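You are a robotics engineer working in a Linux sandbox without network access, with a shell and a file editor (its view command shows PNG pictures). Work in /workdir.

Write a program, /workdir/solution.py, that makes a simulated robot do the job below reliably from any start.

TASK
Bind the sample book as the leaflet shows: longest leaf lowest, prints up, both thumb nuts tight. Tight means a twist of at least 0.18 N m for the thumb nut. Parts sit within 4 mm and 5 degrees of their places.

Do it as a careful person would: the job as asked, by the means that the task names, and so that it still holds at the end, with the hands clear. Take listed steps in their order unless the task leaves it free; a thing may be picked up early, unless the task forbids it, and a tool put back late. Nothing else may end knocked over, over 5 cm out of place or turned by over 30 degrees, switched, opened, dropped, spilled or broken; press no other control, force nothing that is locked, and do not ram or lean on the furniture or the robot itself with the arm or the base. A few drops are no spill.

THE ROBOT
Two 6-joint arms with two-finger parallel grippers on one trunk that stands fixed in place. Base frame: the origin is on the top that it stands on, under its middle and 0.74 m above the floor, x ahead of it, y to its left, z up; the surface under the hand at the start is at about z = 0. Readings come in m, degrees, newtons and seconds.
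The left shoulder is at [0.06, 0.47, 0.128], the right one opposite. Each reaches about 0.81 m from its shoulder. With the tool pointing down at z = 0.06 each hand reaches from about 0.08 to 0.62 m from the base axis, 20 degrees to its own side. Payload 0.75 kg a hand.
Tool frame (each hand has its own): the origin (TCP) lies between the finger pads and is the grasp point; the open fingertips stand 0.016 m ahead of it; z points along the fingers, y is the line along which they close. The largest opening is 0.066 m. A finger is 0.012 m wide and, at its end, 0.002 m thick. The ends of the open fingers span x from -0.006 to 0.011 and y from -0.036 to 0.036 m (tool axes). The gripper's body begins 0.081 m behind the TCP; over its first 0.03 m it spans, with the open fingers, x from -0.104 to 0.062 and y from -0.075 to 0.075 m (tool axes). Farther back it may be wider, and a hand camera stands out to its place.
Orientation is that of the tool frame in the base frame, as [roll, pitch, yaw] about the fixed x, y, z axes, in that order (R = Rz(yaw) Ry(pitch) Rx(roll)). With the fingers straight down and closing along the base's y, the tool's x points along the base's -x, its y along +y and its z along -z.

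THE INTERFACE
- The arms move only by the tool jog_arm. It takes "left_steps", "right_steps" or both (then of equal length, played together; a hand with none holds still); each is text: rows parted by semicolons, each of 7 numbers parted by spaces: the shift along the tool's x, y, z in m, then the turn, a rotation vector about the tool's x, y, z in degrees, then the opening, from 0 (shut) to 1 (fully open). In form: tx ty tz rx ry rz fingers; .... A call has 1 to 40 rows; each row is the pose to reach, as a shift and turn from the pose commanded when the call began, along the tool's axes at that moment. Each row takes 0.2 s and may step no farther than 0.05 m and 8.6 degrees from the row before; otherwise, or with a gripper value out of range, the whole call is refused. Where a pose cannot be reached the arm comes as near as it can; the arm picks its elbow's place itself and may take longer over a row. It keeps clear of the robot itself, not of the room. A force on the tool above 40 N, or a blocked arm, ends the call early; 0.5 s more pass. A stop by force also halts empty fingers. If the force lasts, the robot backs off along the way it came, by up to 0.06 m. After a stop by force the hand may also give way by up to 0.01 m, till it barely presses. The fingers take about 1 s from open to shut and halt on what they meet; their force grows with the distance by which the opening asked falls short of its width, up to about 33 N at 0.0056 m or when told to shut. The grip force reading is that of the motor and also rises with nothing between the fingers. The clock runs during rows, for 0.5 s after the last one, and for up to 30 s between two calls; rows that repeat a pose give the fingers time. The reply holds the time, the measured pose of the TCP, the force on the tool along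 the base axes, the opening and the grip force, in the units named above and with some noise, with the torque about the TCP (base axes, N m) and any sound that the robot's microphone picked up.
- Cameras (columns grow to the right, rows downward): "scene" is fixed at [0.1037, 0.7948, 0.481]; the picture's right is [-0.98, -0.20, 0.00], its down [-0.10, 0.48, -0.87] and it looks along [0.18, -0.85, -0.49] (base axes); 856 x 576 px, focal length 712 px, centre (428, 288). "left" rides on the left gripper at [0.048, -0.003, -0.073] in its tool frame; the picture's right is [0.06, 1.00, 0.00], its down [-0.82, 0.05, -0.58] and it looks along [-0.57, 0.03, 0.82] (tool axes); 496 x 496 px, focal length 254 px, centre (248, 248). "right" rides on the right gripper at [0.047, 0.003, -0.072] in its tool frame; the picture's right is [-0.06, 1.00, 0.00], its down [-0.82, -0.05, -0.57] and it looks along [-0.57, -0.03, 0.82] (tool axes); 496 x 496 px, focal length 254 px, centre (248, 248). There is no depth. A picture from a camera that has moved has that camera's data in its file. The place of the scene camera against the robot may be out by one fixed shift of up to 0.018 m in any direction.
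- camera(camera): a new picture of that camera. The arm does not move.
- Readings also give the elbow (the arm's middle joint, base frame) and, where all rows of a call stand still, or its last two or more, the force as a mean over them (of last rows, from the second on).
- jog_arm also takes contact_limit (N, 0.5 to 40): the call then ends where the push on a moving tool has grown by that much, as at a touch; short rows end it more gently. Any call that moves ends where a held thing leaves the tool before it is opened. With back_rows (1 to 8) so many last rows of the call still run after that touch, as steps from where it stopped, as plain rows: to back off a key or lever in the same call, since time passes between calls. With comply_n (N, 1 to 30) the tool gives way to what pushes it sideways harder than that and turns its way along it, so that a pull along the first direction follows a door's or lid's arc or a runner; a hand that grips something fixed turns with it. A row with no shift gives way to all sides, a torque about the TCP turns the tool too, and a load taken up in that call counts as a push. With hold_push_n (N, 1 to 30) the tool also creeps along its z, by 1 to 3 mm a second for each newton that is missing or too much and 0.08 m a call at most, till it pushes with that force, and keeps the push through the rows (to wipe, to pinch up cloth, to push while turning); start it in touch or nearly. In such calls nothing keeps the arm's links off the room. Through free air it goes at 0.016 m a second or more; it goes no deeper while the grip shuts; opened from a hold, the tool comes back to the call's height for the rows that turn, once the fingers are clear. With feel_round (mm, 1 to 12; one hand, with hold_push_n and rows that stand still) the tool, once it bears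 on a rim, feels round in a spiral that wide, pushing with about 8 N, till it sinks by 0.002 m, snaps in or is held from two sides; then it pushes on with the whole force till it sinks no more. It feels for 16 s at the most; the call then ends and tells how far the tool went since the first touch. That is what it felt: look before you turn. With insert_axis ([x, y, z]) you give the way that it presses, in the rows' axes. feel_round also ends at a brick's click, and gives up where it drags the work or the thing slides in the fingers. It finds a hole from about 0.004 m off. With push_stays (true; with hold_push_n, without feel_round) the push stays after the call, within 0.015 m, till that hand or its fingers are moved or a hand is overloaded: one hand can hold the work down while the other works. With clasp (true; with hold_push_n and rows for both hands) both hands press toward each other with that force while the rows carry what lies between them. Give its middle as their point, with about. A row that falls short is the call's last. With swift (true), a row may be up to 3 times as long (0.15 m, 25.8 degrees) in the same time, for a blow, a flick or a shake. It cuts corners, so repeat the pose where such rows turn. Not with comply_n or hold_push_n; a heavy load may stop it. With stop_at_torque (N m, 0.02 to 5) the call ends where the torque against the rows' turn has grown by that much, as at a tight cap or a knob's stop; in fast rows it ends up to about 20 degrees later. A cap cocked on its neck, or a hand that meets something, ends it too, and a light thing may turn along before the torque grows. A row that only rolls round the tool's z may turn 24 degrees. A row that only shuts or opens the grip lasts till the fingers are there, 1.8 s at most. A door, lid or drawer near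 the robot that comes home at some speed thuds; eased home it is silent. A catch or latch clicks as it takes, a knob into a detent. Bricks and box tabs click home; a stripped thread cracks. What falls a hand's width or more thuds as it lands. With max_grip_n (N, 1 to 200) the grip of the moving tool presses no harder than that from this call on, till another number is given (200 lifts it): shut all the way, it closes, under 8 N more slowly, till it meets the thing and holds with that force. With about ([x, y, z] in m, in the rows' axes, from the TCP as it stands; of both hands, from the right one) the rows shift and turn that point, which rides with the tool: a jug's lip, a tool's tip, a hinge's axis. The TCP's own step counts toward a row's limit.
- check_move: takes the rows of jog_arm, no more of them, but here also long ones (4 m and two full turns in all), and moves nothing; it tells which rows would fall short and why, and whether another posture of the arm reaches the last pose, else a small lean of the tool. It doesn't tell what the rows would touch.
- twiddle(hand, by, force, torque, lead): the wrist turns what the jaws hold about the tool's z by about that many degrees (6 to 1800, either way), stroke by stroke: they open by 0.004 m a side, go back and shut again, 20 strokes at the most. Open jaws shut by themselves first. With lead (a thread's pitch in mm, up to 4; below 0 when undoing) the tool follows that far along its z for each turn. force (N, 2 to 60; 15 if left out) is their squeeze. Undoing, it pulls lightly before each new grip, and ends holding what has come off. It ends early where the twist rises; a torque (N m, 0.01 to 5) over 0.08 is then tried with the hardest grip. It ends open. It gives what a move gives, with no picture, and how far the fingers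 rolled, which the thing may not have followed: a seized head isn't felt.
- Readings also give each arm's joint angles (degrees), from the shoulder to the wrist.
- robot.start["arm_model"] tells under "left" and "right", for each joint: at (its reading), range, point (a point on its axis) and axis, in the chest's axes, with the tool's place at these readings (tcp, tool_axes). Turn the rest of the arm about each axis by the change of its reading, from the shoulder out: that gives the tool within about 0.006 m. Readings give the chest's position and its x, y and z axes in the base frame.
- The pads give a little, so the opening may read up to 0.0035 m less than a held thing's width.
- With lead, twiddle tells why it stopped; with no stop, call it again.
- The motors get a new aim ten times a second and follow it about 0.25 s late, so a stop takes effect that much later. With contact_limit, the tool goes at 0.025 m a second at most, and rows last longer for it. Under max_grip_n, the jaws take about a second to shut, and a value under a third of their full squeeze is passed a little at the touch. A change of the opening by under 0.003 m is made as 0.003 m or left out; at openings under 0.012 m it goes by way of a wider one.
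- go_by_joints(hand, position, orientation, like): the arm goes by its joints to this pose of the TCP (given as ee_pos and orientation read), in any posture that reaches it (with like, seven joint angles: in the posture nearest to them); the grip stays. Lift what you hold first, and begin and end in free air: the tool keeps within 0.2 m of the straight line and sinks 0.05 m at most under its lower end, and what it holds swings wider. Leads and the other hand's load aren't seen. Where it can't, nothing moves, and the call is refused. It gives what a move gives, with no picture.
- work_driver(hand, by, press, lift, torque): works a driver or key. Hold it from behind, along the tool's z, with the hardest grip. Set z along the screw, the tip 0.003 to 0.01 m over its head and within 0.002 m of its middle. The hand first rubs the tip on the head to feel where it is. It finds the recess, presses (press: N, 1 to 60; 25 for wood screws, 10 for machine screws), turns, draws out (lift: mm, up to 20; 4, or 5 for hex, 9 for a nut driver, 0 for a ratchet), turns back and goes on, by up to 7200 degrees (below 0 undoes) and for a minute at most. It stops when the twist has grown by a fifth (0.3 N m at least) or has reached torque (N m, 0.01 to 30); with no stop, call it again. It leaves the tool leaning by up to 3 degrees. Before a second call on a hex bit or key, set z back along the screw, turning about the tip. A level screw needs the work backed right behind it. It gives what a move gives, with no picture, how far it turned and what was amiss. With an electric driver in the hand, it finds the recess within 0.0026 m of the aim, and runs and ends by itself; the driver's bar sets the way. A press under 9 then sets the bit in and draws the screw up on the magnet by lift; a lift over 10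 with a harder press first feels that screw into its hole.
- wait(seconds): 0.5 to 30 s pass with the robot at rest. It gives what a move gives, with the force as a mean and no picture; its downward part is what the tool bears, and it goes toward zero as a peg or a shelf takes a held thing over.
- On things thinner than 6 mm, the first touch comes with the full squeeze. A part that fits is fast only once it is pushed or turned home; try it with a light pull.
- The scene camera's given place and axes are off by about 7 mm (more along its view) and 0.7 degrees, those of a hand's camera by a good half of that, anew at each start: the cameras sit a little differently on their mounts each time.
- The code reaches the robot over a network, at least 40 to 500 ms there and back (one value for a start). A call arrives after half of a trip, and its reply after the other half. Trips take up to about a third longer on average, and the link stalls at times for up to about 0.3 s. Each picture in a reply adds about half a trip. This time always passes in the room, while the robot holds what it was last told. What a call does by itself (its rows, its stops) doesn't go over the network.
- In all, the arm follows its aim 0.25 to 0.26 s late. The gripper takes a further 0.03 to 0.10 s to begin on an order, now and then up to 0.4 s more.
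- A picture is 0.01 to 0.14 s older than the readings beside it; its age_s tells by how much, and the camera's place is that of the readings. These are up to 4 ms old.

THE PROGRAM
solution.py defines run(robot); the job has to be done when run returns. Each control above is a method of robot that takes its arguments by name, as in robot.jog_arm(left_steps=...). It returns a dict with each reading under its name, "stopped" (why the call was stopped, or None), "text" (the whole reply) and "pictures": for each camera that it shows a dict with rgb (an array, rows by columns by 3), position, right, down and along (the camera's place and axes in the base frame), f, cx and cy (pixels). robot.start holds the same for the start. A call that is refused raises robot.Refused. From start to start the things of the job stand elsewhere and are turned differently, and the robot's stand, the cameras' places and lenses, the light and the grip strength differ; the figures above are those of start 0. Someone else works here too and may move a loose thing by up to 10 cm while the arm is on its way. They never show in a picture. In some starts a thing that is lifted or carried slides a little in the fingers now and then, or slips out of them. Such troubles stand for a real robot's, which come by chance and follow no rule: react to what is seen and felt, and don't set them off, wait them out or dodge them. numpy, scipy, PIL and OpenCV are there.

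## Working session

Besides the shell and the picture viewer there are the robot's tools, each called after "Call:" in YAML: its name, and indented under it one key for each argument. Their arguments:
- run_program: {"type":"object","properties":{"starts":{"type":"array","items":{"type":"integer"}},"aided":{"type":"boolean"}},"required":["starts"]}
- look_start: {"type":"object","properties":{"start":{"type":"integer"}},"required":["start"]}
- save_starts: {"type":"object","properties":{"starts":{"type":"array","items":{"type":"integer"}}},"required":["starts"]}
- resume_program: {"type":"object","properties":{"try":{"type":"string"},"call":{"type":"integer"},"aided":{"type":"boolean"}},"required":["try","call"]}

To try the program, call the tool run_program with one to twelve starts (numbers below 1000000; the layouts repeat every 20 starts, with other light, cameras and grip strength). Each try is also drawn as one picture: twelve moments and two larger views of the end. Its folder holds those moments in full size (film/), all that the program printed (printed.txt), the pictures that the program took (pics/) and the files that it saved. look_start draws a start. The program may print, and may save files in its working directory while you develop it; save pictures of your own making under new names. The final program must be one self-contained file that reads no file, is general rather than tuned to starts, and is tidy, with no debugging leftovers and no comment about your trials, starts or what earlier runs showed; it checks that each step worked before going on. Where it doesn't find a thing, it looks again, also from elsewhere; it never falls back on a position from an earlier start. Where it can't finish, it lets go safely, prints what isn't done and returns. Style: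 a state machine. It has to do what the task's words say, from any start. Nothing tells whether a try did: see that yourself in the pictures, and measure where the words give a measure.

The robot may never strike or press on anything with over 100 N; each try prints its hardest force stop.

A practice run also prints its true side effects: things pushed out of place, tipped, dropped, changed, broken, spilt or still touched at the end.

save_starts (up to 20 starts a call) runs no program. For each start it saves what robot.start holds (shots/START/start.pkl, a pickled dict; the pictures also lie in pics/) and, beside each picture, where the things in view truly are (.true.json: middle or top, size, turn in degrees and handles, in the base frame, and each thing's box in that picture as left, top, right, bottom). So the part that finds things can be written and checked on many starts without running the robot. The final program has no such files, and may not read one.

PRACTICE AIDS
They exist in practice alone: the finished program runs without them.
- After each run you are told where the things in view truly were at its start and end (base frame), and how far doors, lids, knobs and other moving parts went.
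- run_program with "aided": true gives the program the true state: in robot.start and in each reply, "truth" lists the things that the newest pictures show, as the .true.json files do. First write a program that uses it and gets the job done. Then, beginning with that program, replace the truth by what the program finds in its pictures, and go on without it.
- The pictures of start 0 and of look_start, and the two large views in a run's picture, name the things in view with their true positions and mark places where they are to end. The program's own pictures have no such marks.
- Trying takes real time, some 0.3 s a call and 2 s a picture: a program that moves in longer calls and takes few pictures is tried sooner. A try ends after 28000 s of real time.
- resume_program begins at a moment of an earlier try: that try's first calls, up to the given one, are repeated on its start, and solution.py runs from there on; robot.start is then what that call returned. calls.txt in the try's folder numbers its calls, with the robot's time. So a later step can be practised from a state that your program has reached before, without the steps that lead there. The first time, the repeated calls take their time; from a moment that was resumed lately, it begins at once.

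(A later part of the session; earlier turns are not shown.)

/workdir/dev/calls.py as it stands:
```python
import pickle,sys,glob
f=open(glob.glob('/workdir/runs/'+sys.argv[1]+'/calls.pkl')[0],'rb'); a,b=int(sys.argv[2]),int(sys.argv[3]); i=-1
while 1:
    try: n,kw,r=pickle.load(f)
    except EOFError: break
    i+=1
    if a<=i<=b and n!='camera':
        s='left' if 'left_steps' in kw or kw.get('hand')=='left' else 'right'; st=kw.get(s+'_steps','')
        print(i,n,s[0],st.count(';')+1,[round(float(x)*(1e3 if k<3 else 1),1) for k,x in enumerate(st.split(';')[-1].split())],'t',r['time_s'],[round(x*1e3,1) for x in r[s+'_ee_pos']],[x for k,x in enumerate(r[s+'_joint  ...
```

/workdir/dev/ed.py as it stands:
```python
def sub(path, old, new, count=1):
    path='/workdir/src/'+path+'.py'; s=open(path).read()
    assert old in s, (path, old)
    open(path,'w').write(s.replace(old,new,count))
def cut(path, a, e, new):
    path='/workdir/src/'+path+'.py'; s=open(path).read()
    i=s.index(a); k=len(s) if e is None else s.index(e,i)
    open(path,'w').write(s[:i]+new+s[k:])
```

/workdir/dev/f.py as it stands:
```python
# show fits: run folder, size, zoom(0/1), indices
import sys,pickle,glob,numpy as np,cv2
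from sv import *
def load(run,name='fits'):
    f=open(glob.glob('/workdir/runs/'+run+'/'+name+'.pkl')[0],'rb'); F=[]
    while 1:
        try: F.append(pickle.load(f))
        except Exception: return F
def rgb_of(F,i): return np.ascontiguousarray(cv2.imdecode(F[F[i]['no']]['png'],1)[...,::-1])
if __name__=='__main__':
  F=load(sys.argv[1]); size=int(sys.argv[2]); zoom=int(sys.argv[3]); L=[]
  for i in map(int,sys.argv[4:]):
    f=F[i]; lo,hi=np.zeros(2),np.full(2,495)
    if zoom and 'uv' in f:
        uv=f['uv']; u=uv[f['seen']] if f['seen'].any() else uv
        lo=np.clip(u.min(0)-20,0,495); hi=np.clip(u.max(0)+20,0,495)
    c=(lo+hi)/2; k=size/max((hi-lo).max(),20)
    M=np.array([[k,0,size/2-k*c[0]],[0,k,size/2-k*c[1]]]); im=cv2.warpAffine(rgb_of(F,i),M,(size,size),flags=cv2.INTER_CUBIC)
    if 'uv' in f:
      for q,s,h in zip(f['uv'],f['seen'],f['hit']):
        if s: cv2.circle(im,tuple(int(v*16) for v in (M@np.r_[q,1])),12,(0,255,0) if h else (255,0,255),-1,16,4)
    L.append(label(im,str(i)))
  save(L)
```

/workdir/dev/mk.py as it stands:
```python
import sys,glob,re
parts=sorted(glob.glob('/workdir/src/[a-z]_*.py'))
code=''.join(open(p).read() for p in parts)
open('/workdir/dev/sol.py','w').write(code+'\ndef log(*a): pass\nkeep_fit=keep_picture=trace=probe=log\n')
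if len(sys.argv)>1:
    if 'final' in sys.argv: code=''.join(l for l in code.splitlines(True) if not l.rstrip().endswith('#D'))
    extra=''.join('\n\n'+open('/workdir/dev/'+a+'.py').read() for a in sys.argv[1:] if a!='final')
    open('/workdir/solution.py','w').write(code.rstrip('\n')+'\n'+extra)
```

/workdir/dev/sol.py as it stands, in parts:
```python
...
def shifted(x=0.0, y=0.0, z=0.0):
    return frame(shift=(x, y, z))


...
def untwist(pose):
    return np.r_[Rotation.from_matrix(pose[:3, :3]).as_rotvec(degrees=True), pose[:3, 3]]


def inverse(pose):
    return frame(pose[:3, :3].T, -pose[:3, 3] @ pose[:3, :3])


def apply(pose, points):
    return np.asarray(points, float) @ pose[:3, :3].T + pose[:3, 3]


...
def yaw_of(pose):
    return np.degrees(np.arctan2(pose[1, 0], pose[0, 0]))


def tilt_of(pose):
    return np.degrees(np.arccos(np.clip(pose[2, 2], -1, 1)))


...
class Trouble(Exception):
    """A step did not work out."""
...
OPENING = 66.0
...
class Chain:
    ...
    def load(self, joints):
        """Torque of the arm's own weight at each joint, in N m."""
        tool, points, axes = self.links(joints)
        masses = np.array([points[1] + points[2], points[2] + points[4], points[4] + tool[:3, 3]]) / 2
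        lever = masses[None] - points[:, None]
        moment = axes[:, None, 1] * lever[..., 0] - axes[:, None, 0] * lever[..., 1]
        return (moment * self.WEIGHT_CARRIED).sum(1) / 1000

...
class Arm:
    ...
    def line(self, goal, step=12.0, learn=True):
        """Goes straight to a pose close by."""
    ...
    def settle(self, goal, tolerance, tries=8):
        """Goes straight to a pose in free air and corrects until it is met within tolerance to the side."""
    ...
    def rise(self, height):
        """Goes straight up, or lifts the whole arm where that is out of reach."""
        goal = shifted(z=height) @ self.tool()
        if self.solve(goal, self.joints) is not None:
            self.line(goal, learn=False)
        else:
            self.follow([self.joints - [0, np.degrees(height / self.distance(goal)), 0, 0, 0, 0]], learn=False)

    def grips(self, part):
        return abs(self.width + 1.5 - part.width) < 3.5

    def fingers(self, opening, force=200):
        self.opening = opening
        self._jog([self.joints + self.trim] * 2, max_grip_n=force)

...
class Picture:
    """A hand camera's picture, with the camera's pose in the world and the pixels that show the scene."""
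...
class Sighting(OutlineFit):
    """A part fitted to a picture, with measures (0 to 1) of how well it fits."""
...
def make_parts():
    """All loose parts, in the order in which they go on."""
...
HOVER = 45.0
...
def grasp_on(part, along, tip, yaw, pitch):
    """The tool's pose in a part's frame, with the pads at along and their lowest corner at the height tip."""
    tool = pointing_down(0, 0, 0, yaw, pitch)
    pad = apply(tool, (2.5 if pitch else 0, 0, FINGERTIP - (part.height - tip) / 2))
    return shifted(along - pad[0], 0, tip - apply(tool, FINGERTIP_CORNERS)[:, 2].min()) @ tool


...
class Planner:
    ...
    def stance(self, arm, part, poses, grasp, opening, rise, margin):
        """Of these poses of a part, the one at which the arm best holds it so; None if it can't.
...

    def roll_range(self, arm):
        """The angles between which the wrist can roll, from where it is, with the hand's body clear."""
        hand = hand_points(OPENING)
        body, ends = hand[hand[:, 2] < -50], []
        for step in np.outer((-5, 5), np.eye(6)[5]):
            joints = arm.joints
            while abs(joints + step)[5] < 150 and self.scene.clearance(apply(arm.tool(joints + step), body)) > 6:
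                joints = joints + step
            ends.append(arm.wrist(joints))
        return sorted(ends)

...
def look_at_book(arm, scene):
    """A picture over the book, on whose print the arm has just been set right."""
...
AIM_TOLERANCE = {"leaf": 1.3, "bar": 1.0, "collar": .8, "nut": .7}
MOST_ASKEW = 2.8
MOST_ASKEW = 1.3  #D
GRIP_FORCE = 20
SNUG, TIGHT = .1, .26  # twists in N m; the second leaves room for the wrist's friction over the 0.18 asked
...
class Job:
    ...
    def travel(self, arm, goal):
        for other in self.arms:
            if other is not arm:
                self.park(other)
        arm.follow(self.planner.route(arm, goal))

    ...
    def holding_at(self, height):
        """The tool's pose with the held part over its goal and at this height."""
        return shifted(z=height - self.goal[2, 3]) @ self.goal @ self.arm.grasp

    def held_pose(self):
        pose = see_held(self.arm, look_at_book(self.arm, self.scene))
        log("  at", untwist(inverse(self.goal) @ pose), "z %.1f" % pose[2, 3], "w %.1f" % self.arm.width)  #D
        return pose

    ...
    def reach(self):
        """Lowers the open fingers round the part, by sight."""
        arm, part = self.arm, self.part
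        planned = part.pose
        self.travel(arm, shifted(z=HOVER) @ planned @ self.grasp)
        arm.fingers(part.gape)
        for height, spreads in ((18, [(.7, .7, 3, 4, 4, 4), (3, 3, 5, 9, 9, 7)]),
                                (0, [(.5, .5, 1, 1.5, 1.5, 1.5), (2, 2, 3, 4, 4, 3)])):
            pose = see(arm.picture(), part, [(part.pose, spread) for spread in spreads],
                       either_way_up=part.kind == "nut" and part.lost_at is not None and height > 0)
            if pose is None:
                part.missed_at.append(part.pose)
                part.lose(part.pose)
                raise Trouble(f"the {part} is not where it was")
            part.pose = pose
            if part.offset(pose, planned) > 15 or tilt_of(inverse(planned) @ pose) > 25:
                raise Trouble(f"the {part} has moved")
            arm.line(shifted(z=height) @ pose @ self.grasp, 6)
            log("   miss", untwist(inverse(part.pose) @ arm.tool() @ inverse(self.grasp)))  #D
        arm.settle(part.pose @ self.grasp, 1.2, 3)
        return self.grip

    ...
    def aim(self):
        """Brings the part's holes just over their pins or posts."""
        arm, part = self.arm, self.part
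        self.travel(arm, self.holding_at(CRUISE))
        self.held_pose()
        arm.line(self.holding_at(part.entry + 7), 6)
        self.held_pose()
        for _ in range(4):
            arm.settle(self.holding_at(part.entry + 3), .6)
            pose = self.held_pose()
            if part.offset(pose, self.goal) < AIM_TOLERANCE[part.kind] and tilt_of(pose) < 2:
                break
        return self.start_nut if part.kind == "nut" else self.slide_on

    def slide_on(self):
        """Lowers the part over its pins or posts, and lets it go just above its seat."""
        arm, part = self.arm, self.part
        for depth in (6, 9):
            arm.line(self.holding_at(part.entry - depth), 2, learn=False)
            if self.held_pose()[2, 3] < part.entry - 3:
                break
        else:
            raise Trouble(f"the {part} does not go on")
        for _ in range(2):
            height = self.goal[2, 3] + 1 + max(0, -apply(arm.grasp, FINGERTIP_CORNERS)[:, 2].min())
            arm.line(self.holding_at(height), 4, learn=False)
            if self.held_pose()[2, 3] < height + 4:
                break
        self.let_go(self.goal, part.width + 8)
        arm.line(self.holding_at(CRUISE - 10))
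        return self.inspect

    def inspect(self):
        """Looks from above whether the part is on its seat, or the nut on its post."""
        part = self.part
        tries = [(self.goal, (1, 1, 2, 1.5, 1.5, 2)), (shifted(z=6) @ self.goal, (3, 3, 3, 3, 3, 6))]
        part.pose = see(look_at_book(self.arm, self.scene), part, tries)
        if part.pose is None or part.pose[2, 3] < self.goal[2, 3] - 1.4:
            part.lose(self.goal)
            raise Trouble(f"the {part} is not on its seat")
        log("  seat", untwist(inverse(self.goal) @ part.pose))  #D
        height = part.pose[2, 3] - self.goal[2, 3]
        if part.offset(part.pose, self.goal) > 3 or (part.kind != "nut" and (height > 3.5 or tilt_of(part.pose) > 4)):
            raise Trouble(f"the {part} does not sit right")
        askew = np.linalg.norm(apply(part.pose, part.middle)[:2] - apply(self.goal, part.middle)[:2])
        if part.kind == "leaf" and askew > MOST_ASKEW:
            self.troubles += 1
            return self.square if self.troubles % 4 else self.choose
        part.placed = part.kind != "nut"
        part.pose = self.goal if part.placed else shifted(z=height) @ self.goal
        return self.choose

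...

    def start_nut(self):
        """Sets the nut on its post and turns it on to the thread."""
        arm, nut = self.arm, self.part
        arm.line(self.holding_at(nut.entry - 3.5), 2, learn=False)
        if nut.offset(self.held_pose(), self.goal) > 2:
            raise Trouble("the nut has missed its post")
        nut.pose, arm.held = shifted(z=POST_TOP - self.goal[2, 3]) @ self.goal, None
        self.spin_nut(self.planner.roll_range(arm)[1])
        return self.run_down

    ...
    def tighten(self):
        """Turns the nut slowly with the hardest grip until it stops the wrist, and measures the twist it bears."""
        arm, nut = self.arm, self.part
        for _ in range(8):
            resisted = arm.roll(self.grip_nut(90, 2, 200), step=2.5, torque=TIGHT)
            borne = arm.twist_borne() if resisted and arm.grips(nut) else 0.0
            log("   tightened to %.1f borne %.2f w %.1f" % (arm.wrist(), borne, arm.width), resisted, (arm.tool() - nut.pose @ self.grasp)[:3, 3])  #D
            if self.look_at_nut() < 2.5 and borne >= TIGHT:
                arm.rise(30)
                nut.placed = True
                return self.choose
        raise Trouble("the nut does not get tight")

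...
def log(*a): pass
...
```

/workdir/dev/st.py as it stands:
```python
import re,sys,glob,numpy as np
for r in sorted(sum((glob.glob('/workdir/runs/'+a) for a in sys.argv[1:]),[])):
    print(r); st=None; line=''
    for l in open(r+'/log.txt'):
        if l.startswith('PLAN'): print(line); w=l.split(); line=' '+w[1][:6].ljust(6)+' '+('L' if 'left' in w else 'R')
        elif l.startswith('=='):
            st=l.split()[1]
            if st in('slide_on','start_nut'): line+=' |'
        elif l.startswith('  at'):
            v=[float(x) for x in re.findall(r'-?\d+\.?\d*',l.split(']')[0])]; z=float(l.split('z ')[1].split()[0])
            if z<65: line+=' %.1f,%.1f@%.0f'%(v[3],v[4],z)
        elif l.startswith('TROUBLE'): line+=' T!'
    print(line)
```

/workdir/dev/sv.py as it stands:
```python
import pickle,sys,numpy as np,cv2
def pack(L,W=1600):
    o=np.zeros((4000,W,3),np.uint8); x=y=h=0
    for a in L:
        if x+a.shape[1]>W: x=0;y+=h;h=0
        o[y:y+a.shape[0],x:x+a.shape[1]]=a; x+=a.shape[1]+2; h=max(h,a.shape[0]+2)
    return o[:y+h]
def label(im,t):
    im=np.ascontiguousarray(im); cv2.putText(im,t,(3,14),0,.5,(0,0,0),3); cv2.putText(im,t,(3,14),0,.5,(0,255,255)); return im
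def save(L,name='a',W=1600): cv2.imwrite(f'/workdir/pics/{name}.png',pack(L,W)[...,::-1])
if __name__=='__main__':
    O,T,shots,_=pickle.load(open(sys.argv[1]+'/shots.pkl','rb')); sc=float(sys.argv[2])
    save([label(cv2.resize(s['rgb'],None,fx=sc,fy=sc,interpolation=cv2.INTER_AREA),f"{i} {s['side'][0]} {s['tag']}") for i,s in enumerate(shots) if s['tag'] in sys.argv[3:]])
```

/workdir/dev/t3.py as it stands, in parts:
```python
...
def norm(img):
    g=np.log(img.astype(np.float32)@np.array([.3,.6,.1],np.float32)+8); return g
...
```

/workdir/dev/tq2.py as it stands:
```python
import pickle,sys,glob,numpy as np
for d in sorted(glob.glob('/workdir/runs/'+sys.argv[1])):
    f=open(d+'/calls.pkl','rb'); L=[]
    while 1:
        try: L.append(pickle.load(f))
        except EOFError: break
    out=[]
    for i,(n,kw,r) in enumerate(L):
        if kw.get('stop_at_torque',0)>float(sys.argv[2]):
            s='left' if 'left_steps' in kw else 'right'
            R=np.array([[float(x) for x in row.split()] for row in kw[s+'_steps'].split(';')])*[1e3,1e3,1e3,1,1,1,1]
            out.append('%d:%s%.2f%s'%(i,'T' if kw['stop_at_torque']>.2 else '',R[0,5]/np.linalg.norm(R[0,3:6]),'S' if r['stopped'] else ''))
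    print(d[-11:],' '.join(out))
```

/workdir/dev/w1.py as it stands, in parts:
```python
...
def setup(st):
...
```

```bash
cd /workdir/dev; export OMP_NUM_THREADS=1; cp -r ../src src027; grep -h "tightened" ../runs/027_*/log.txt | cut -c1-80; python3 tq2.py '027_*' .05 | sed 's/:1.00//g; s/:0.99//g' | cut -c1-200; grep -h -B3 -A4 "squared" ../runs/027_*/log.txt | grep -E "seat|squared" | cut -c1-80
```

```text
   tightened to 6.4 borne 0.33 w 25.1 True [ 0.55  1.01 -0.51]
   tightened to -29.4 borne 0.37 w 25.4 True [-0.2   1.7  -0.53]
   tightened to -16.4 borne 0.38 w 24.8 True [ 0.65  1.72 -0.26]
   tightened to 68.9 borne 0.34 w 24.8 True [1.63 0.28 0.02]
   tightened to 3.9 borne 0.32 w 25.2 True [1.56 2.13 0.68]
   tightened to -31.0 borne 0.35 w 25.2 True [-0.37  1.23 -1.3 ]
   tightened to 58.1 borne 0.33 w 24.8 True [ 1.93 -0.33 -0.58]
   tightened to 69.3 borne 0.32 w 25.1 True [ 2.06 -0.44  0.78]
   tightened to -4.9 borne 0.31 w 24.8 True [0.94 2.27 0.48]
   tightened to -26.5 borne 0.34 w 25.5 True [-0.19  1.95  0.23]
   tightened to -6.4 borne 0.34 w 25.2 True [ 0.28  1.41 -0.38]
   tightened to -28.9 borne 0.30 w 24.9 True [-0.41  2.41  0.41]
   tightened to -7.5 borne 0.37 w 24.8 True [ 1.23  2.11 -0.56]
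   tightened to -32.4 borne 0.33 w 26.4 True [-0.95  2.77 -0.24]
   tightened to 13.1 borne 0.29 w 25.0 True [ 0.85  1.51 -0.12]
   tightened to 1.9 borne 0.38 w 25.7 True [ 0.96 -1.4   1.16]
027_start61 341 349 357 365 373 381 389 397S 406:T1.00S 452 461 470 478 488 497 505 514S 522:T1.00S
027_start63 411 422 431 440 448 456 465 473S 483:T1.00S 573 581 589 597 605 613 621 629S 637:T1.00S
027_start64 375 383 391 399 407 415 423 431S 443:T1.00S 495 505 513 521 529 537 545 553S 561:T1.00S
027_start66 368 378 388 398 408 416 426 438S 448:T1.00S 498 507 515 523 531 539 547 556S 564:T1.00S
027_start67 408 416 425 435 444 452 461 469S 478:T1.00S 525 533 541 550 558 568 577 585S 593:T1.00S
027_start68 412 420 428 436 444 453 461 469S 478:T1.00S 504 514 522 530 539 547 555 563S 571:T1.00S
027_start71 433 442 452 463 471 481 489 498S 508:T1.00S 539 548 557 566 575 583 593 603S 612:T1.00S
027_start73 375 384 395 403 411 419 427 435S 445:T1.00S 476 485 497 506 514 522 531 543S 553:T1.00S
  seat [ 0.19  0.02 -1.8  -0.43  0.86  0.73]
  squared w 53.6 [ 0.26  0.13  0.13 -0.34  0.08  0.02]
  seat [ 0.   -0.17 -0.63  0.17 -0.08  1.27]
  seat [ 0.33  0.08  1.33 -0.62  0.54  1.05]
  squared w 53.5 [ 0.07  0.11  0.06  0.15 -0.01  0.27]
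  seat [ 0.19 -0.11  0.16 -0.89  0.09  1.21]
  seat [ 0.1   0.06 -0.27 -0.91  0.71  0.6 ]
  squared w 53.5 [ 0.02  0.37 -0.27 -0.01  0.15  0.37]
  seat [-0.16  0.18 -0.2  -0.91 -0.31  0.72]
  seat [ 0.1   0.13 -1.66 -0.41 -0.4   0.44]
  squared w 53.4 [ 0.09  0.03 -0.37 -0.43 -0.14 -0.06]
  seat [-0.09  0.16 -0.85 -0.49  0.15  0.58]
  squared w 53.4 [ 0.04 -0.19 -0.12 -0.08 -0.17 -0.02]
  seat [-0.1   0.29 -0.54 -0.42 -0.32  0.2 ]
  seat [ 0.34 -0.01 -0.45 -0.35  0.86  0.75]
  squared w 53.6 [-0.07  0.03 -0.1   0.43  0.51  0.02]
  seat [-0.16 -0.35 -2.11 -0.31  0.7   0.85]
  squared w 53.6 [-0.04  0.05 -0.07 -0.66 -0.29  0.34]
```

```bash
cd /workdir/dev; grep -B12 -A6 "TROUBLE" ../runs/027_start71/log.txt | grep -vE "^   print" | cut -c1-130 | head -60; echo; grep -B14 -A10 "TROUBLE" ../runs/027_start63/log.txt | cut -c1-130 | head -40
```

```text
   fit 30 green leaf r0.87 b0.93 p1.00 v0.92 e1.00 h0.96 [ 0.18 -0.06 -0.01 -0.05 -0.05  0.15]
  at [ 0.34 -0.22 -0.3   1.19  0.69 31.51] z 51.5 w 53.2
   fit 31 green leaf r0.89 b0.93 p1.00 v0.92 e1.00 h0.95 [-0.11  0.14 -0.    0.06  0.02 -0.08]
  at [-0.06 -0.04  0.15  0.47  0.02 27.61] z 47.6 w 53.2
== slide_on call 108 t 242
   fit 32 green leaf r0.88 b0.93 p1.00 v0.92 e1.00 h0.95 [-0.02 -0.13 -0.02 -0.02 -0.03  0.02]
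  at [ 0.21 -0.47  0.03  0.84  0.51 21.52] z 41.5 w 53.2
   fit 33 green leaf r0.82 b0.90 p1.00 v0.91 e1.00 h0.96 [-0.16 -6.72 -0.14 -0.33 -0.13  5.84]
  at [ 0.06 -7.61 -0.16  0.9   0.79 21.99] z 42.0 w 53.2
TROUBLE slide_on a pose is out of the left arm's reach [53.199999999999996, 62.0]
== recover call 112 t 247
== aim call 113 t 250
TROUBLE aim a pose is out of the left arm's reach [53.199999999999996, 62.0]
== recover call 113 t 250
== put_down call 114 t 251
   fit 34 green leaf r0.88 b0.79 p1.00 v0.91 e1.00 h0.93 [-0.23  0.02  0.04 -0.14  0.09  0.04]
== choose call 121 t 270
PLAN green leaf left yaw 0 tilt 14 [-46.18 338.76  15.49] 95 [  0. -92.  20.] -90
== reach call 121 t 270

   fit 136 nut r0.90 b0.95 p1.00 v1.00 e1.00 h0.99 [-0.07  0.02  0.    1.74  1.02  0.51]
   miss [ 0.28 -0.22  0.24  0.46  0.94 16.4 ]
   fit 137 nut r0.83 b0.95 p1.00 v1.00 e1.00 h0.56 [0.01 0.08 0.   0.39 0.05 0.36]
   miss [ 0.01  0.1  -0.22 -1.41  0.03  0.35]
== grip call 496 t 996
   grip width 27.3 [ 0.32  0.01  0.34 -0.34  1.46 -0.57]
   fit 138 nut r0.28 b0.29 p0.28 v0.76 e1.00 h0.60 [ 0.56  0.46 -0.    0.5  -2.47  0.29]
   fit 139 nut r0.31 b0.24 p0.66 v1.00 e1.00 h0.72 [ -2.85 -27.17   0.24 -10.55  -1.16 -11.96]
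   fit 140 nut r0.38 b0.48 p0.59 v1.00 e1.00 h0.74 [ -3.69 -22.86   0.08  -8.91  -0.99  -4.81]
   fit 141 nut r0.34 b0.19 p0.15 v0.81 e1.00 h0.60 [ 0.66  1.6   0.    0.93 -4.4   1.45]
   fit 142 nut r0.29 b0.43 p0.79 v1.00 e1.00 h0.74 [ -1.22 -12.85   0.06 -13.48  -1.12  -4.78]
   fit 143 nut r0.19 b0.24 p0.15 v0.82 e1.00 h0.57 [ 0.72  8.45  0.   -2.9  -3.36 -5.66]
   fit 144 nut r0.31 b0.24 p0.47 v0.81 e1.00 h0.72 [-2.71 -8.21  0.11 -0.41 -4.06  3.84]
   fit 145 nut r0.33 b0.33 p0.13 v0.82 e1.00 h0.57 [-0.28 -5.43 -0.01  0.76 -3.37 -4.01]
TROUBLE grip the nut is not in the fingers as it should be [37.3, 27.3]
== recover call 499 t 999
   STOPPED call 500 stopped in row 1 (right hand): the held thing left the tool; the commanded pose is now the measured one
TROUBLE recover the right arm was stopped (stopped in row 1 (right hand): the held thing left the tool; the commanded pose is now 
== recover call 500 t 1000
== choose call 502 t 1003
== search call 502 t 1003
   picture 146 [-48.78 -76.03 241.84]
   picture 147 [ -98.25 -131.48  244.93]
   picture 148 [-98.85 -29.69 241.  ]
   found nut 0.62 [ -97.63 -122.14   14.67] yaw -0 tilt 179
== choose call 508 t 1026
PLAN nut right yaw 98 tilt 138 [ -97.63 -122.14   14.67] -165 [125.49  -0.84  18.14] 31
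== reach call 508 t 1026
```

View /workdir/runs/027_start73/film.png

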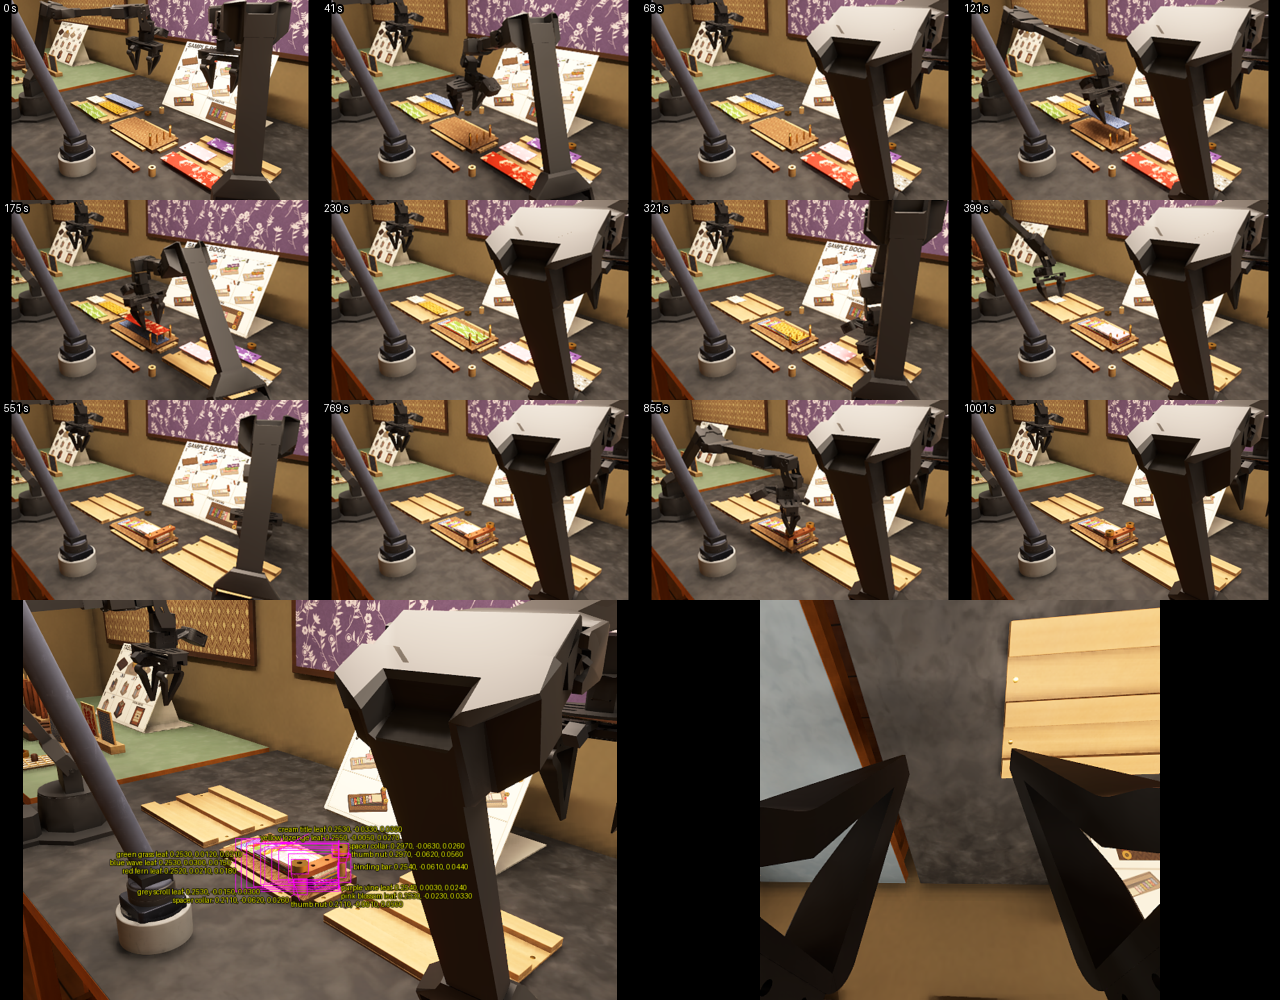

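```bash
cd /workdir/dev; grep -E "PLAN|  seat|squared" ../runs/027_start73/log.txt | cut -c1-75 | head -24; python3 st.py 027_start71 027_start66 | cut -c1-150
```

```text
PLAN blue leaf left yaw 0 tilt 14 [121.31 199.13  16.43] -87 [  0. -92.  14
  seat [0.44 0.05 0.07 0.28 0.62 1.05]
PLAN red leaf right yaw 0 tilt 14 [ -44.93 -347.66   15.86] -90 [  0. -92. 
  seat [-0.07  0.26  0.19  0.52 -0.6   0.07]
PLAN green leaf left yaw 0 tilt 14 [-40.53 359.61  14.19] 86 [  0. -92.  20
  seat [ 0.14 -0.07  1.22 -0.68  0.7   0.94]
PLAN purple leaf right yaw 0 tilt 14 [ 128.08 -345.39   15.21] -88 [  0. -9
  seat [-0.    0.17  0.21  0.45 -0.04  0.36]
PLAN yellow leaf left yaw 0 tilt 14 [ 39.25 197.89  13.38] -90 [  0. -92.  
  seat [-0.16 -0.35 -2.11 -0.31  0.7   0.85]
  squared w 53.6 [-0.04  0.05 -0.07 -0.66 -0.29  0.34]
  seat [-0.32 -0.39 -0.96 -0.53 -0.12  1.44]
PLAN grey leaf right yaw 0 tilt 14 [  40.21 -422.     14.55] -90 [  0. -92.
  seat [-0.09  0.11  0.96  0.08  0.04  0.65]
PLAN pink leaf right yaw 0 tilt 14 [  39.01 -176.84   14.94] 89 [  0. -92. 
  seat [-0.07 -0.02 -0.09  0.05 -0.03  0.73]
PLAN cream leaf left yaw 0 tilt 14 [ 36.53 357.84  15.32] -90 [  0. -92.  3
  seat [-0.13 -0.21  0.28 -0.03  0.03  0.85]
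PLAN collar left yaw 0 tilt 10 [174.35 103.67  -0.32] 105 [ 43. -92.  14.] 
  seat [-0.02 -0.06  0.    0.23 -0.4   1.56]
PLAN collar right yaw 0 tilt 0 [-124.89 -199.08   -0.24] -105 [-43. -92.  1
PLAN collar right yaw 0 tilt 0 [-180.85 -189.59    0.3 ] -105 [-43. -92.  1
  seat [ 0.15  0.01 -0.    0.25  0.36  0.45]
PLAN bar right yaw 0 tilt 0 [-149.27  -98.57   -0.32] -91 [  0. -92.  39.] 
/workdir/runs/027_start66

 blue   L 0.1,2.6@54 0.2,-0.2@48 | 1.2,0.2@44 0.4,-0.1@36 0.4,0.7@20
 red    R 0.4,-0.1@52 -0.6,0.0@48 | 0.5,-0.6@39 -0.1,-0.5@23
 green  L -1.7,-1.3@51 -0.3,-0.2@47 | -0.8,-0.4@37 0.1,0.1@26
 purple R 1.9,-0.9@51 -0.3,-0.4@47 | -0.1,0.0@39 0.3,0.4@28
 yellow L 0.5,0.7@51 0.2,-0.6@47 | 0.6,0.9@41 0.6,0.9@34
 grey   R 1.8,2.1@52 -0.3,-0.1@46 | 0.4,-0.6@40 0.4,-0.6@34 0.3,0.2@31
 pink   R 2.4,0.5@50 0.5,-0.4@48 | -0.1,-0.5@39 0.2,-0.6@36
 cream  L 0.9,1.9@58 0.5,-0.3@49 | -0.1,-0.1@39 -0.5,-0.4@40
 collar R -1.7,-0.8@64 -0.7,0.2@60 | -0.9,-0.0@52 -0.1,-0.8@16
 collar R 0.5,0.6@64 -0.3,-0.5@59 | 0.1,0.2@50 0.4,-0.6@17
 bar    R 0.5,0.7@64 0.3,-0.2@59 | 1.0,0.4@51 1.1,0.7@40
 nut    R -0.3,1.2@64 -0.1,0.7@60 -1.2,0.5@60 -0.5,0.3@61 | 0.3,0.0@57
 nut    R
 nut    R 0.9,-0.6@61 1.0,0.1@60 0.2,-0.5@61 | 0.2,-0.2@57
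/workdir/runs/027_start71

 blue   L 0.0,1.0@50 0.4,0.7@49 | -0.6,-0.0@36 0.2,1.0@18
 red    R -0.0,1.3@52 -0.4,0.1@48 | 0.2,0.3@38 0.2,0.6@22
 green  L 1.2,0.7@52 0.5,0.0@48 | 0.8,0.5@42 0.9,0.8@42 T! T!
 green  L -1.5,-1.1@62 0.6,1.0@53 -0.5,0.5@49 | -0.8,0.1@38 -0.4,1.0@25
 purple R 0.3,2.1@50 0.5,0.3@48 | 0.3,-0.6@36 -0.4,-0.5@27
 yellow L -1.9,3.8@65 -0.0,1.1@52 1.8,1.0@55 0.8,0.3@50 | -0.7,0.5@37 -0.5,0.6@30
 grey   R -1.3,1.2@52 0.1,0.4@48 | 0.3,-0.6@39 -0.6,-0.6@34
 pink   R -0.1,0.4@52 0.2,0.5@47 | 0.3,-0.5@39 0.3,-0.5@37
 cream  L -2.2,3.6@64 0.9,-1.2@51 -0.2,0.7@48 | -0.3,0.2@39 -0.7,-0.1@39
 collar R 0.3,0.9@60 0.7,0.3@60 0.1,0.3@61 | 1.0,0.5@50 0.5,0.1@17
 collar R -0.1,0.4@63 0.5,0.1@59 | 0.4,-0.7@52 -3.9,1.0@20 -4.8,0.0@16
 bar    L
 bar    R -0.8,2.1@62 0.3,-0.2@60 | 0.6,0.9@50 0.9,1.0@40
 nut    L
 nut    R -0.1,-0.7@59 | -0.3,0.5@57
 nut    R 0.4,0.1@63 -0.6,0.9@60 -0.1,-0.6@59 | -0.6,-0.1@57
```

```bash
cd /workdir/dev; export OMP_NUM_THREADS=1 OPENBLAS_NUM_THREADS=1; cat > y1.py <<'E'
from sol import *
from f import load,rgb_of
import sys,re
run=sys.argv[1]; F=load(run); parts=make_parts(); st={}; s=None
for l in open('../runs/%s/log.txt'%run):
    if l.startswith('=='): s=l.split()[1]
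    if l.startswith('   fit'): st[int(l.split()[1])]=s
first=max(i for i,f in enumerate(F) if f.get('name')=='cream'); n=0
for i in range(first,len(F)):
    f=F[i]
    if 'png' not in f or st.get(i) not in('aim','slide_on','inspect','start_nut','tighten'): continue
    p=Picture(dict(rgb=rgb_of(F,i),f=f['focal'],cx=248,cy=248),f['camera']); p.free=np.unpackbits(f['free']).reshape(496,496).astype(np.float32)
    out=''
    for k in (7,):
        q=Sighting(parts[k],p,parts[k].seat,(.1,.1,2,1,1,.5)); u=untwist(inverse(parts[k].seat)@q.pose); out+=' %.1f(%.1f)'%(u[2],q.rim*q.in_view)
    print('%d %s %s%s;'%(i,f['name'][:3],st[i][:4],out),end=' ')
print()
E
python3 y1.py 027_start73; python3 y1.py 027_start66; grep -B8 -A3 "\-3.9" ../runs/027_start71/log.txt | grep -E "fit.*collar" | cut -c1-120
```

```text
81 cre insp 0.3(1.0); 85 col aim 0.3(0.5); 86 col aim 0.1(0.5); 87 col aim 0.1(0.5); 88 col slid 0.2(0.5); 89 col slid -0.2(0.4); 90 col insp 0.2(0.6); 97 col aim 0.4(0.4); 98 col aim 0.5(0.5); 99 col aim 0.8(0.4); 100 col aim 0.7(0.4); 101 col slid 0.6(0.4); 102 col slid 0.2(0.4); 103 col insp 0.4(0.6); 107 bar aim 1.2(0.4); 108 bar aim 1.1(0.4); 109 bar aim 1.3(0.4); 110 bar slid 1.3(0.4); 111 bar slid 1.2(0.5); 112 bar insp 0.4(0.6); 116 nut aim 0.5(0.3); 117 nut aim 0.7(0.3); 118 nut aim 0.4(0.3); 119 nut aim 0.2(0.3); 120 nut aim -1.3(0.2); 121 nut star -0.3(0.3); 130 nut tigh 0.1(0.5); 134 nut aim 0.1(0.5); 135 nut aim 0.2(0.5); 136 nut aim 2.7(0.5); 137 nut star 2.8(0.5); 146 nut tigh 2.4(0.5); 
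84 cre insp 0.3(1.0); 88 col aim 0.2(0.8); 89 col aim 0.3(0.9); 90 col aim 0.2(1.0); 91 col slid 0.2(1.0); 92 col slid 0.3(0.8); 93 col insp 0.2(1.0); 97 col aim 0.3(0.9); 98 col aim 0.3(0.8); 99 col aim 0.3(0.9); 100 col slid 0.3(0.9); 101 col slid 0.2(1.0); 102 col insp 0.3(0.9); 106 bar aim 0.4(0.6); 107 bar aim 0.3(0.5); 108 bar aim 0.3(0.5); 109 bar slid 0.4(0.4); 110 bar slid 0.5(0.4); 111 bar insp 0.4(0.5); 115 nut aim 0.3(0.6); 116 nut aim 0.4(0.5); 117 nut aim -1.2(0.5); 118 nut aim -1.3(0.6); 126 nut aim -1.2(0.5); 129 nut star -1.7(0.5); 139 nut tigh -1.5(0.6); 147 nut aim -1.1(0.3); 148 nut aim -1.5(0.4); 149 nut aim -1.4(0.3); 150 nut aim -1.7(0.3); 151 nut star -2.1(0.4); 162 nut tigh -0.6(0.4); 
```

```bash
cd /workdir/dev; export OMP_NUM_THREADS=1; python3 f.py 027_start73 496 0 135 136;  python3 -c "
import cv2
a=cv2.imread('/workdir/pics/a.png'); cv2.imwrite('/workdir/pics/b.png',a[:496,:1000])"; grep -B7 -A6 "fit 135 " ../runs/027_start73/log.txt | cut -c1-120
```

```text
   grip width 27.6 [-0.29 -0.34  0.    0.55 -1.25 -1.13]
   fit 133 nut r0.96 b0.95 p1.00 v0.70 e1.00 h0.15 [ 0.12  0.04  0.   -0.24 -0.06  1.22]
== aim call 461 t 782
   print 2852 m 2.4 shift [-1.15  1.49 -0.32] [0.   0.03 0.48]
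   fit 134 nut r0.79 b0.90 p0.57 v0.72 e1.00 h0.52 [-0.17  0.24  0.    0.28  0.02  0.59]
  at [-0.49 -0.06  0.13  2.79 -0.02 19.37] z 68.4 w 27.0
   print 2651 m 1.0 shift [-0.03  0.32  0.01] [ 0.01 -0.    0.24]
   fit 135 nut r0.86 b0.86 p0.49 v0.72 e1.00 h0.51 [ 0.12 -0.69 -0.    0.22  0.07  0.15]
  at [-0.19 -0.14  0.07 -3.76 -2.28 15.03] z 64.0 w 27.0
   print 2507 m 0.9 shift [-0.84  0.56 -0.28] [-0.04 -0.05 -0.07]
   fit 136 nut r0.86 b0.95 p0.60 v0.72 e1.00 h0.53 [ 0.09  0.4   0.    0.01 -0.02  0.06]
  at [ 0.01  0.34 -0.12  0.45 -0.25  9.3 ] z 58.3 w 27.0
== start_nut call 473 t 796
   print 2424 m 1.4 shift [-0.36  0.9   0.17] [-0.01 -0.03 -0.16]
```

View /workdir/pics/b.png

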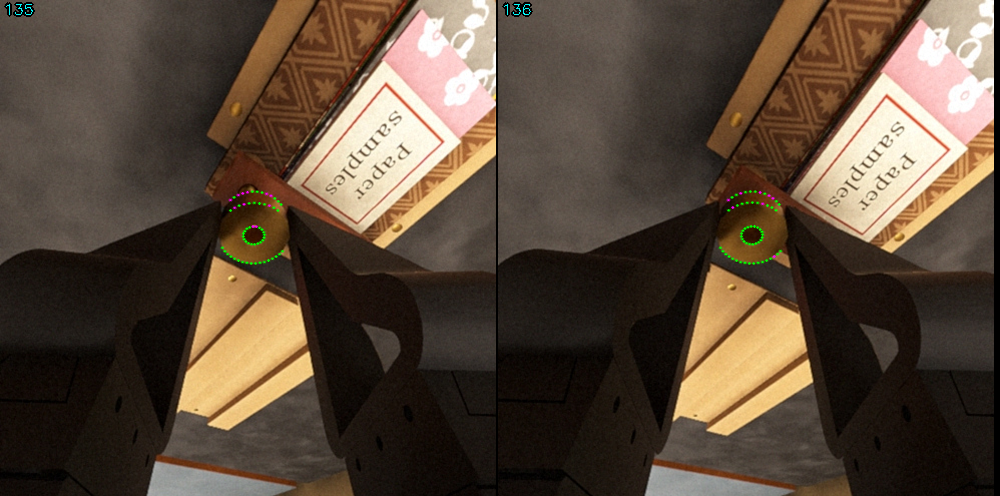

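```bash
cd /workdir/dev; export OMP_NUM_THREADS=1; python3 calls.py 027_start73 464 476 | sed 's/\["right.*//' | cut -c1-190; grep -B3 -A1 "fit 11[567] " ../runs/027_start66/log.txt | grep -E "==|  at" | cut -c1-100;  python3 calls.py 027_start66 345 358 | sed 's/\["right.*//' | cut -c1-190
```

```text
464 jog_arm l 2 [-4.7, 3.6, 5.0, 0.5, -0.6, 0.1, 0.0] t 789.0 [208.9, -65.3, 90.4] [72.5, 42.9, 50.6, 5.5, 84.3, 6.5] [0.9, -2.1, 0.4] 0.027 19.1 None ["left joints allow a turn about the to
466 jog_arm l 2 [3.9, -4.6, -8.0, 0.1, -1.4, 0.3, 0.0] t 790.2 [206.2, -62.9, 83.5] [72.7, 42.5, 52.6, 5.5, 83.0, 6.7] [3.5, -9.8, 0.4] 0.027 18.8 None ["left joints allow a turn about the t
467 jog_arm l 2 [0.2, -0.5, -0.8, 0.1, -0.1, -0.2, 0.0] t 791.2 [205.9, -62.4, 83.5] [72.7, 42.3, 53.0, 5.5, 82.8, 6.6] [2.4, -9.2, -0.7] 0.027 19.0 None ["left joints allow a turn about the
468 jog_arm l 2 [-0.4, 1.3, -0.8, 0.1, -0.1, -0.1, 0.0] t 792.2 [205.9, -62.4, 83.5] [72.7, 42.3, 53.0, 5.5, 82.8, 6.6] [1.0, -4.6, -1.5] 0.027 18.9 None ["left joints allow a turn about the
469 jog_arm l 2 [-0.1, -0.2, -0.6, 0.1, -0.1, -0.0, 0.0] t 793.2 [205.6, -62.2, 83.5] [72.7, 42.2, 53.1, 5.6, 82.7, 6.7] [2.4, -8.3, -1.6] 0.027 19.1 None ["left joints allow a turn about th
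470 jog_arm l 2 [-0.2, 0.7, -0.5, -0.2, -0.1, -0.1, 0.0] t 794.1 [205.6, -62.1, 83.4] [72.7, 42.0, 53.6, 5.6, 82.3, 6.7] [0.6, -3.2, -3.1] 0.027 18.9 None ["left joints allow a turn about th
471 jog_arm l 2 [-1.1, 0.3, 4.1, -0.1, 0.5, -0.0, 0.0] t 795.1 [206.0, -63.2, 87.9] [72.7, 41.9, 52.8, 5.6, 82.8, 6.7] [-1.0, 3.7, -2.3] 0.027 19.2 None ["left joints allow a turn about the 
472 jog_arm l 2 [2.3, -1.0, 4.3, -0.0, 0.4, 0.1, 0.0] t 796.1 [205.6, -62.7, 84.5] [72.7, 42.0, 53.4, 5.6, 82.3, 6.7] [1.9, -5.6, 0.7] 0.027 19.2 None ["left joints allow a turn about the to
474 jog_arm l 6 [-3.1, 2.3, 10.7, -0.1, 0.4, -0.2, 0.0] t 798.2 [205.8, -63.9, 83.7] [72.7, 42.7, 52.3, 5.6, 83.0, 6.7] [-3.2, 7.2, 1.6] 0.027 18.8 None ["left joints allow a turn about the 
476 jog_arm l 21 [1.8, 0.1, 1.0, 1.3, 0.4, 155.2, 0.0] t 803.3 [205.6, -63.5, 82.7] [72.7, 43.0, 51.9, 5.6, 83.5, -148.1] [-0.7, -0.1, 8.9] 0.027 18.4 None ["left joints allow a turn about t
== aim call 343 t 550
  at [-0.22 -0.42 -0.1   1.67  0.5  21.71] z 70.7 w 25.1
  at [-0.01 -0.55  0.24 -0.35  1.2  15.19] z 64.2 w 25.1
  at [ 0.44  1.68 -0.11 -0.13  0.71 10.84] z 59.8 w 25.1
346 jog_arm r 3 [-1.9, 0.0, 7.6, 0.4, -0.6, -0.6, 0.0] t 555.9 [350.8, -169.1, 81.5] [47.0, 17.5, 95.1, -2.2, 69.0, 47.9] [-1.1, 1.0, 0.4] 0.0251 19.2 None 
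348 jog_arm r 1 [0.3, 1.1, 4.0, -0.1, -0.6, 0.3, 0.0] t 557.0 [351.8, -168.8, 77.2] [47.1, 17.7, 95.6, -2.6, 67.9, 48.4] [0.4, 0.1, 0.9] 0.0251 19.2 None 
349 jog_arm r 2 [0.8, 0.4, -10.4, -0.9, -0.6, 0.2, 0.0] t 558.0 [349.4, -167.0, 76.4] [47.5, 17.8, 95.7, -2.7, 67.9, 48.8] [1.9, 1.8, -2.6] 0.0251 18.9 None 
350 jog_arm r 2 [-3.7, -0.1, -2.4, -0.3, -0.4, 0.3, 0.0] t 559.0 [350.5, -167.8, 77.5] [47.4, 17.7, 95.6, -3.0, 68.0, 49.0] [0.1, 1.0, -2.3] 0.0251 18.9 None 
352 jog_arm r 2 [-0.3, 1.0, 8.2, 0.6, 2.5, -0.3, 0.0] t 560.3 [352.0, -166.1, 80.2] [46.8, 18.4, 94.0, -1.5, 69.6, 47.5] [-2.6, -2.1, -0.5] 0.0251 19.2 None 
353 jog_arm r 2 [1.6, -2.1, -5.7, -0.7, -0.6, 0.2, 0.0] t 561.2 [351.4, -167.1, 79.3] [46.8, 18.3, 94.3, -1.4, 69.6, 47.6] [2.5, 2.9, -1.4] 0.0251 19.1 None 
354 jog_arm r 2 [-0.1, -0.9, 5.6, 0.7, 0.3, -0.0, 0.0] t 562.2 [351.6, -167.6, 77.8] [46.7, 18.3, 94.6, -1.4, 69.2, 47.5] [2.8, 2.5, 0.2] 0.0251 18.8 None 
355 jog_arm r 1 [1.1, 0.0, 0.1, 0.2, 0.1, -0.2, 0.0] t 562.9 [351.6, -167.6, 77.8] [46.7, 18.3, 94.6, -1.4, 69.1, 47.5] [0.3, 0.5, -1.1] 0.0251 19.3 None 
356 jog_arm r 2 [-1.9, 1.9, -2.4, -0.4, -0.4, 0.0, 0.0] t 563.9 [351.4, -167.8, 77.8] [46.7, 18.3, 94.6, -1.4, 69.2, 47.5] [-1.3, -1.6, -1.2] 0.0251 19.0 None 
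358 jog_arm r 2 [0.2, 0.9, 3.4, 0.1, 1.1, 0.1, 0.0] t 565.5 [351.0, -166.2, 78.7] [46.7, 18.4, 94.2, -1.0, 69.4, 47.2] [-2.0, -2.3, -0.9] 0.0251 19.4 None 
```

```bash
cd /workdir/dev; export OMP_NUM_THREADS=1 OPENBLAS_NUM_THREADS=1; python3 - <<'E'
from ed import *
cut('i_job','        askew = np.linalg.norm','    def start_nut','''        askew = np.linalg.norm(apply(part.pose, part.middle)[:2] - apply(self.goal, part.middle)[:2]) > 2.6
        part.placed = part.kind != "nut"
        part.pose = self.goal if part.placed else shifted(z=height) @ self.goal
        return self.square if askew and part.kind == "leaf" else self.choose

    def square(self):
        """Swings the long leaves, which have some play on their pins, into line by a pinch at their edges."""
        leaf = self.scene.parts[0]
        arm, tool = self.planner.pinch(leaf)
        self.travel(arm, shifted(z=HOVER) @ tool)
        arm.fingers(OPENING)
        for _ in range(3):
            look_at_book(arm, self.scene)
            arm.settle(shifted(z=25) @ tool, .6)
            arm.line(shifted(z=3) @ tool, 4)
            arm.settle(tool, .6, 5)
            arm.fingers(leaf.width - 3)
            in_line = abs(arm.width + .5 - leaf.width) < 1.3 and abs(arm.tool()[0, 3]) < 1.2
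            log("  squared w %.1f" % arm.width, untwist(inverse(tool) @ arm.tool()))  #D
            arm.fingers(OPENING)
            arm.rise(HOVER)
            if in_line:
                return self.choose
        raise Trouble("the leaves do not come into line")

''')
sub('i_job','MOST_ASKEW = 2.8\nMOST_ASKEW = 1.3  #D\n','')
sub('i_job','''                nut.placed = True
                return self.choose''','''                nut.placed = True
                return self.square if nut is self.scene.parts[-1] else self.choose''')
sub('i_job','''        arm.line(self.holding_at(part.entry + 7), 6)
        self.held_pose()
        for _ in range(4):
            arm.settle(self.holding_at(part.entry + 3), .6)''','''        arm.settle(self.holding_at(part.entry + 8), 1.5, 3)
        self.held_pose()
        for _ in range(4):
            arm.settle(self.holding_at(part.entry + (4.5 if part.kind == "nut" else 3)), .6)''')
sub('i_job','''        for depth in (6, 9):
            arm.line(self.holding_at(part.entry - depth), 2, learn=False)
            if self.held_pose()[2, 3] < part.entry - 3:
                break''','''        for depth in (6, 8, 9):
            arm.line(self.holding_at(part.entry - depth), 2, learn=False)
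            if self.held_pose()[2, 3] < part.entry - 4.5:
                break''')
sub('i_job','''        arm, part = self.arm, self.part
        if arm.held and arm.grips(part):''','''        arm, part = self.arm, self.part
        if part.placed:
            return self.square if self.troubles % 3 else self.choose
        if arm.held and arm.grips(part):''')
sub('g_plan','''    def roll_range(self''','''    def pinch(self, leaf):
        """The arm and the tool's pose to pinch a leaf on its seat about its middle."""
        for pitch, yaw, arm in itertools.product((0, 10, 20), (0, 180), self.arms):
            grasp = grasp_on(leaf, leaf.middle[0], .5, yaw, pitch)
            if self.stance(arm, leaf, [leaf.seat], grasp, OPENING, HOVER, .75) is not None:
                return arm, leaf.seat @ grasp
        raise Trouble("no hand can reach the middle of the book")

    def roll_range(self''')
E
python3 mk.py shim; python3 - <<'E'
from w1 import *
for st in range(20):
    job,O=setup(st)
    for p in job.scene.parts: p.pose=p.seat
    arm,t=job.planner.pinch(job.scene.parts[0]); print(st,arm.side[0],round(yaw_of(t)),round(180-tilt_of(t)),end='; ')
E
grep -A22 "PLAN collar" ../runs/027_start71/log.txt | tail -0; grep -E "fit.*collar" ../runs/027_start71/log.txt | tail -12 | cut -c1-120
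```

```text
   fit 122 collar r0.56 b0.48 p0.95 v0.65 e1.00 h0.82 [ 0.76  2.9  -0.   -3.64  0.42  4.07]
   fit 123 collar r0.41 b0.48 p1.00 v0.67 e1.00 h0.00 [ 1.55  7.93  0.02 -3.7   0.43 -3.32]
   fit 124 collar r0.44 b0.53 p0.52 v0.61 e1.00 h0.86 [ 1.15  1.49 -0.    0.28  2.22 -0.98]
   fit 125 collar r0.32 b0.52 p0.34 v0.70 e1.00 h0.91 [ 0.77  4.73  0.06 -0.3  -0.15  2.6 ]
   fit 126 collar r0.56 b0.62 p1.00 v0.69 e1.00 h0.36 [ 1.11 -7.41 -0.02 -5.45  0.29 -6.29]
   fit 127 collar r0.25 b0.38 p1.00 v0.65 e1.00 h0.98 [ 0.26  2.12  0.   -2.13 -0.7  -0.65]
   fit 128 collar r0.18 b0.95 p1.00 v0.67 e1.00 h0.99 [-0.39  6.69  0.01 -4.71 -1.12 -8.99]
   fit 129 collar r0.41 b0.48 p1.00 v0.67 e1.00 h1.00 [  2.41 -16.77   0.03   7.62   0.24  -7.18]
   fit 130 collar r0.60 b0.20 p1.00 v0.61 e1.00 h1.00 [ 1.57 -2.41  0.   -0.81  0.54  7.78]
   fit 131 collar r0.33 b0.52 p1.00 v0.63 e1.00 h0.99 [ 0.49 -0.38 -0.    6.98 -0.7  -2.46]
   fit 132 collar r0.93 b0.29 p0.66 v0.63 e1.00 h0.99 [-1.33 -6.56 -0.03  0.25 -0.91 -1.78]
   fit 133 collar r0.97 b0.71 p1.00 v1.00 e1.00 h0.96 [ 0.25 -0.4   0.    0.63  0.74  1.46]Traceback (most recent call last):
  File "<stdin>", line 5, in <module>
  File "/workdir/dev/sol.py", line 1386, in pinch
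    raise Trouble("no hand can reach the middle of the book")
sol.Trouble: no hand can reach the middle of the book
```

```bash
cd /workdir/dev; export OMP_NUM_THREADS=1 OPENBLAS_NUM_THREADS=1; grep -E "fit.*collar|  at " ../runs/027_start71/log.txt | grep -B12 "fit 123" | cut -c1-110; python3 f.py 027_start71 300 1 115 116 122 133;  python3 -c "
import cv2
a=cv2.imread('/workdir/pics/a.png'); cv2.imwrite('/workdir/pics/b.png',a[:300,:1210])"
```

```text
   fit 115 collar r0.88 b0.90 p1.00 v0.65 e1.00 h0.80 [ 0.06  0.08 -0.    0.15  0.    0.4 ]
  at [ 0.33 -0.09 -0.01  0.06 -0.33 60.55] z 74.5 w 18.0
   fit 116 collar r0.88 b0.90 p1.00 v0.65 e1.00 h0.77 [-0.15  0.17 -0.    0.01 -0.04  0.15]
  at [ 0.02  0.26 -0.15 -0.09  0.38 48.8 ] z 62.8 w 18.0
   fit 117 collar r0.94 b0.90 p1.00 v0.65 e1.00 h0.81 [ 0.    0.01  0.    0.07 -0.02  0.22]
  at [ 0.03  0.09 -0.25  0.51  0.15 45.07] z 59.1 w 18.0
   fit 118 collar r0.75 b0.95 p1.00 v0.65 e1.00 h0.83 [-0.01  0.06 -0.   -0.07  0.   -0.11]
  at [ 0.23 -0.07  0.15  0.37 -0.68 37.65] z 51.6 w 18.0
   fit 119 collar r0.31 b0.52 p0.90 v0.65 e1.00 h0.70 [-0.01 -2.2   0.   -0.12 -0.11  0.69]
   fit 120 collar r0.31 b0.48 p1.00 v0.65 e1.00 h0.44 [ 2.47 -6.79  0.02  1.32  0.97 -0.05]
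   fit 121 collar r0.35 b0.38 p1.00 v0.67 e1.00 h0.01 [ 2.33 -1.05  0.   -1.46  0.76 -3.19]
   fit 122 collar r0.56 b0.48 p0.95 v0.65 e1.00 h0.82 [ 0.76  2.9  -0.   -3.64  0.42  4.07]
   fit 123 collar r0.41 b0.48 p1.00 v0.67 e1.00 h0.00 [ 1.55  7.93  0.02 -3.7   0.43 -3.32]
```

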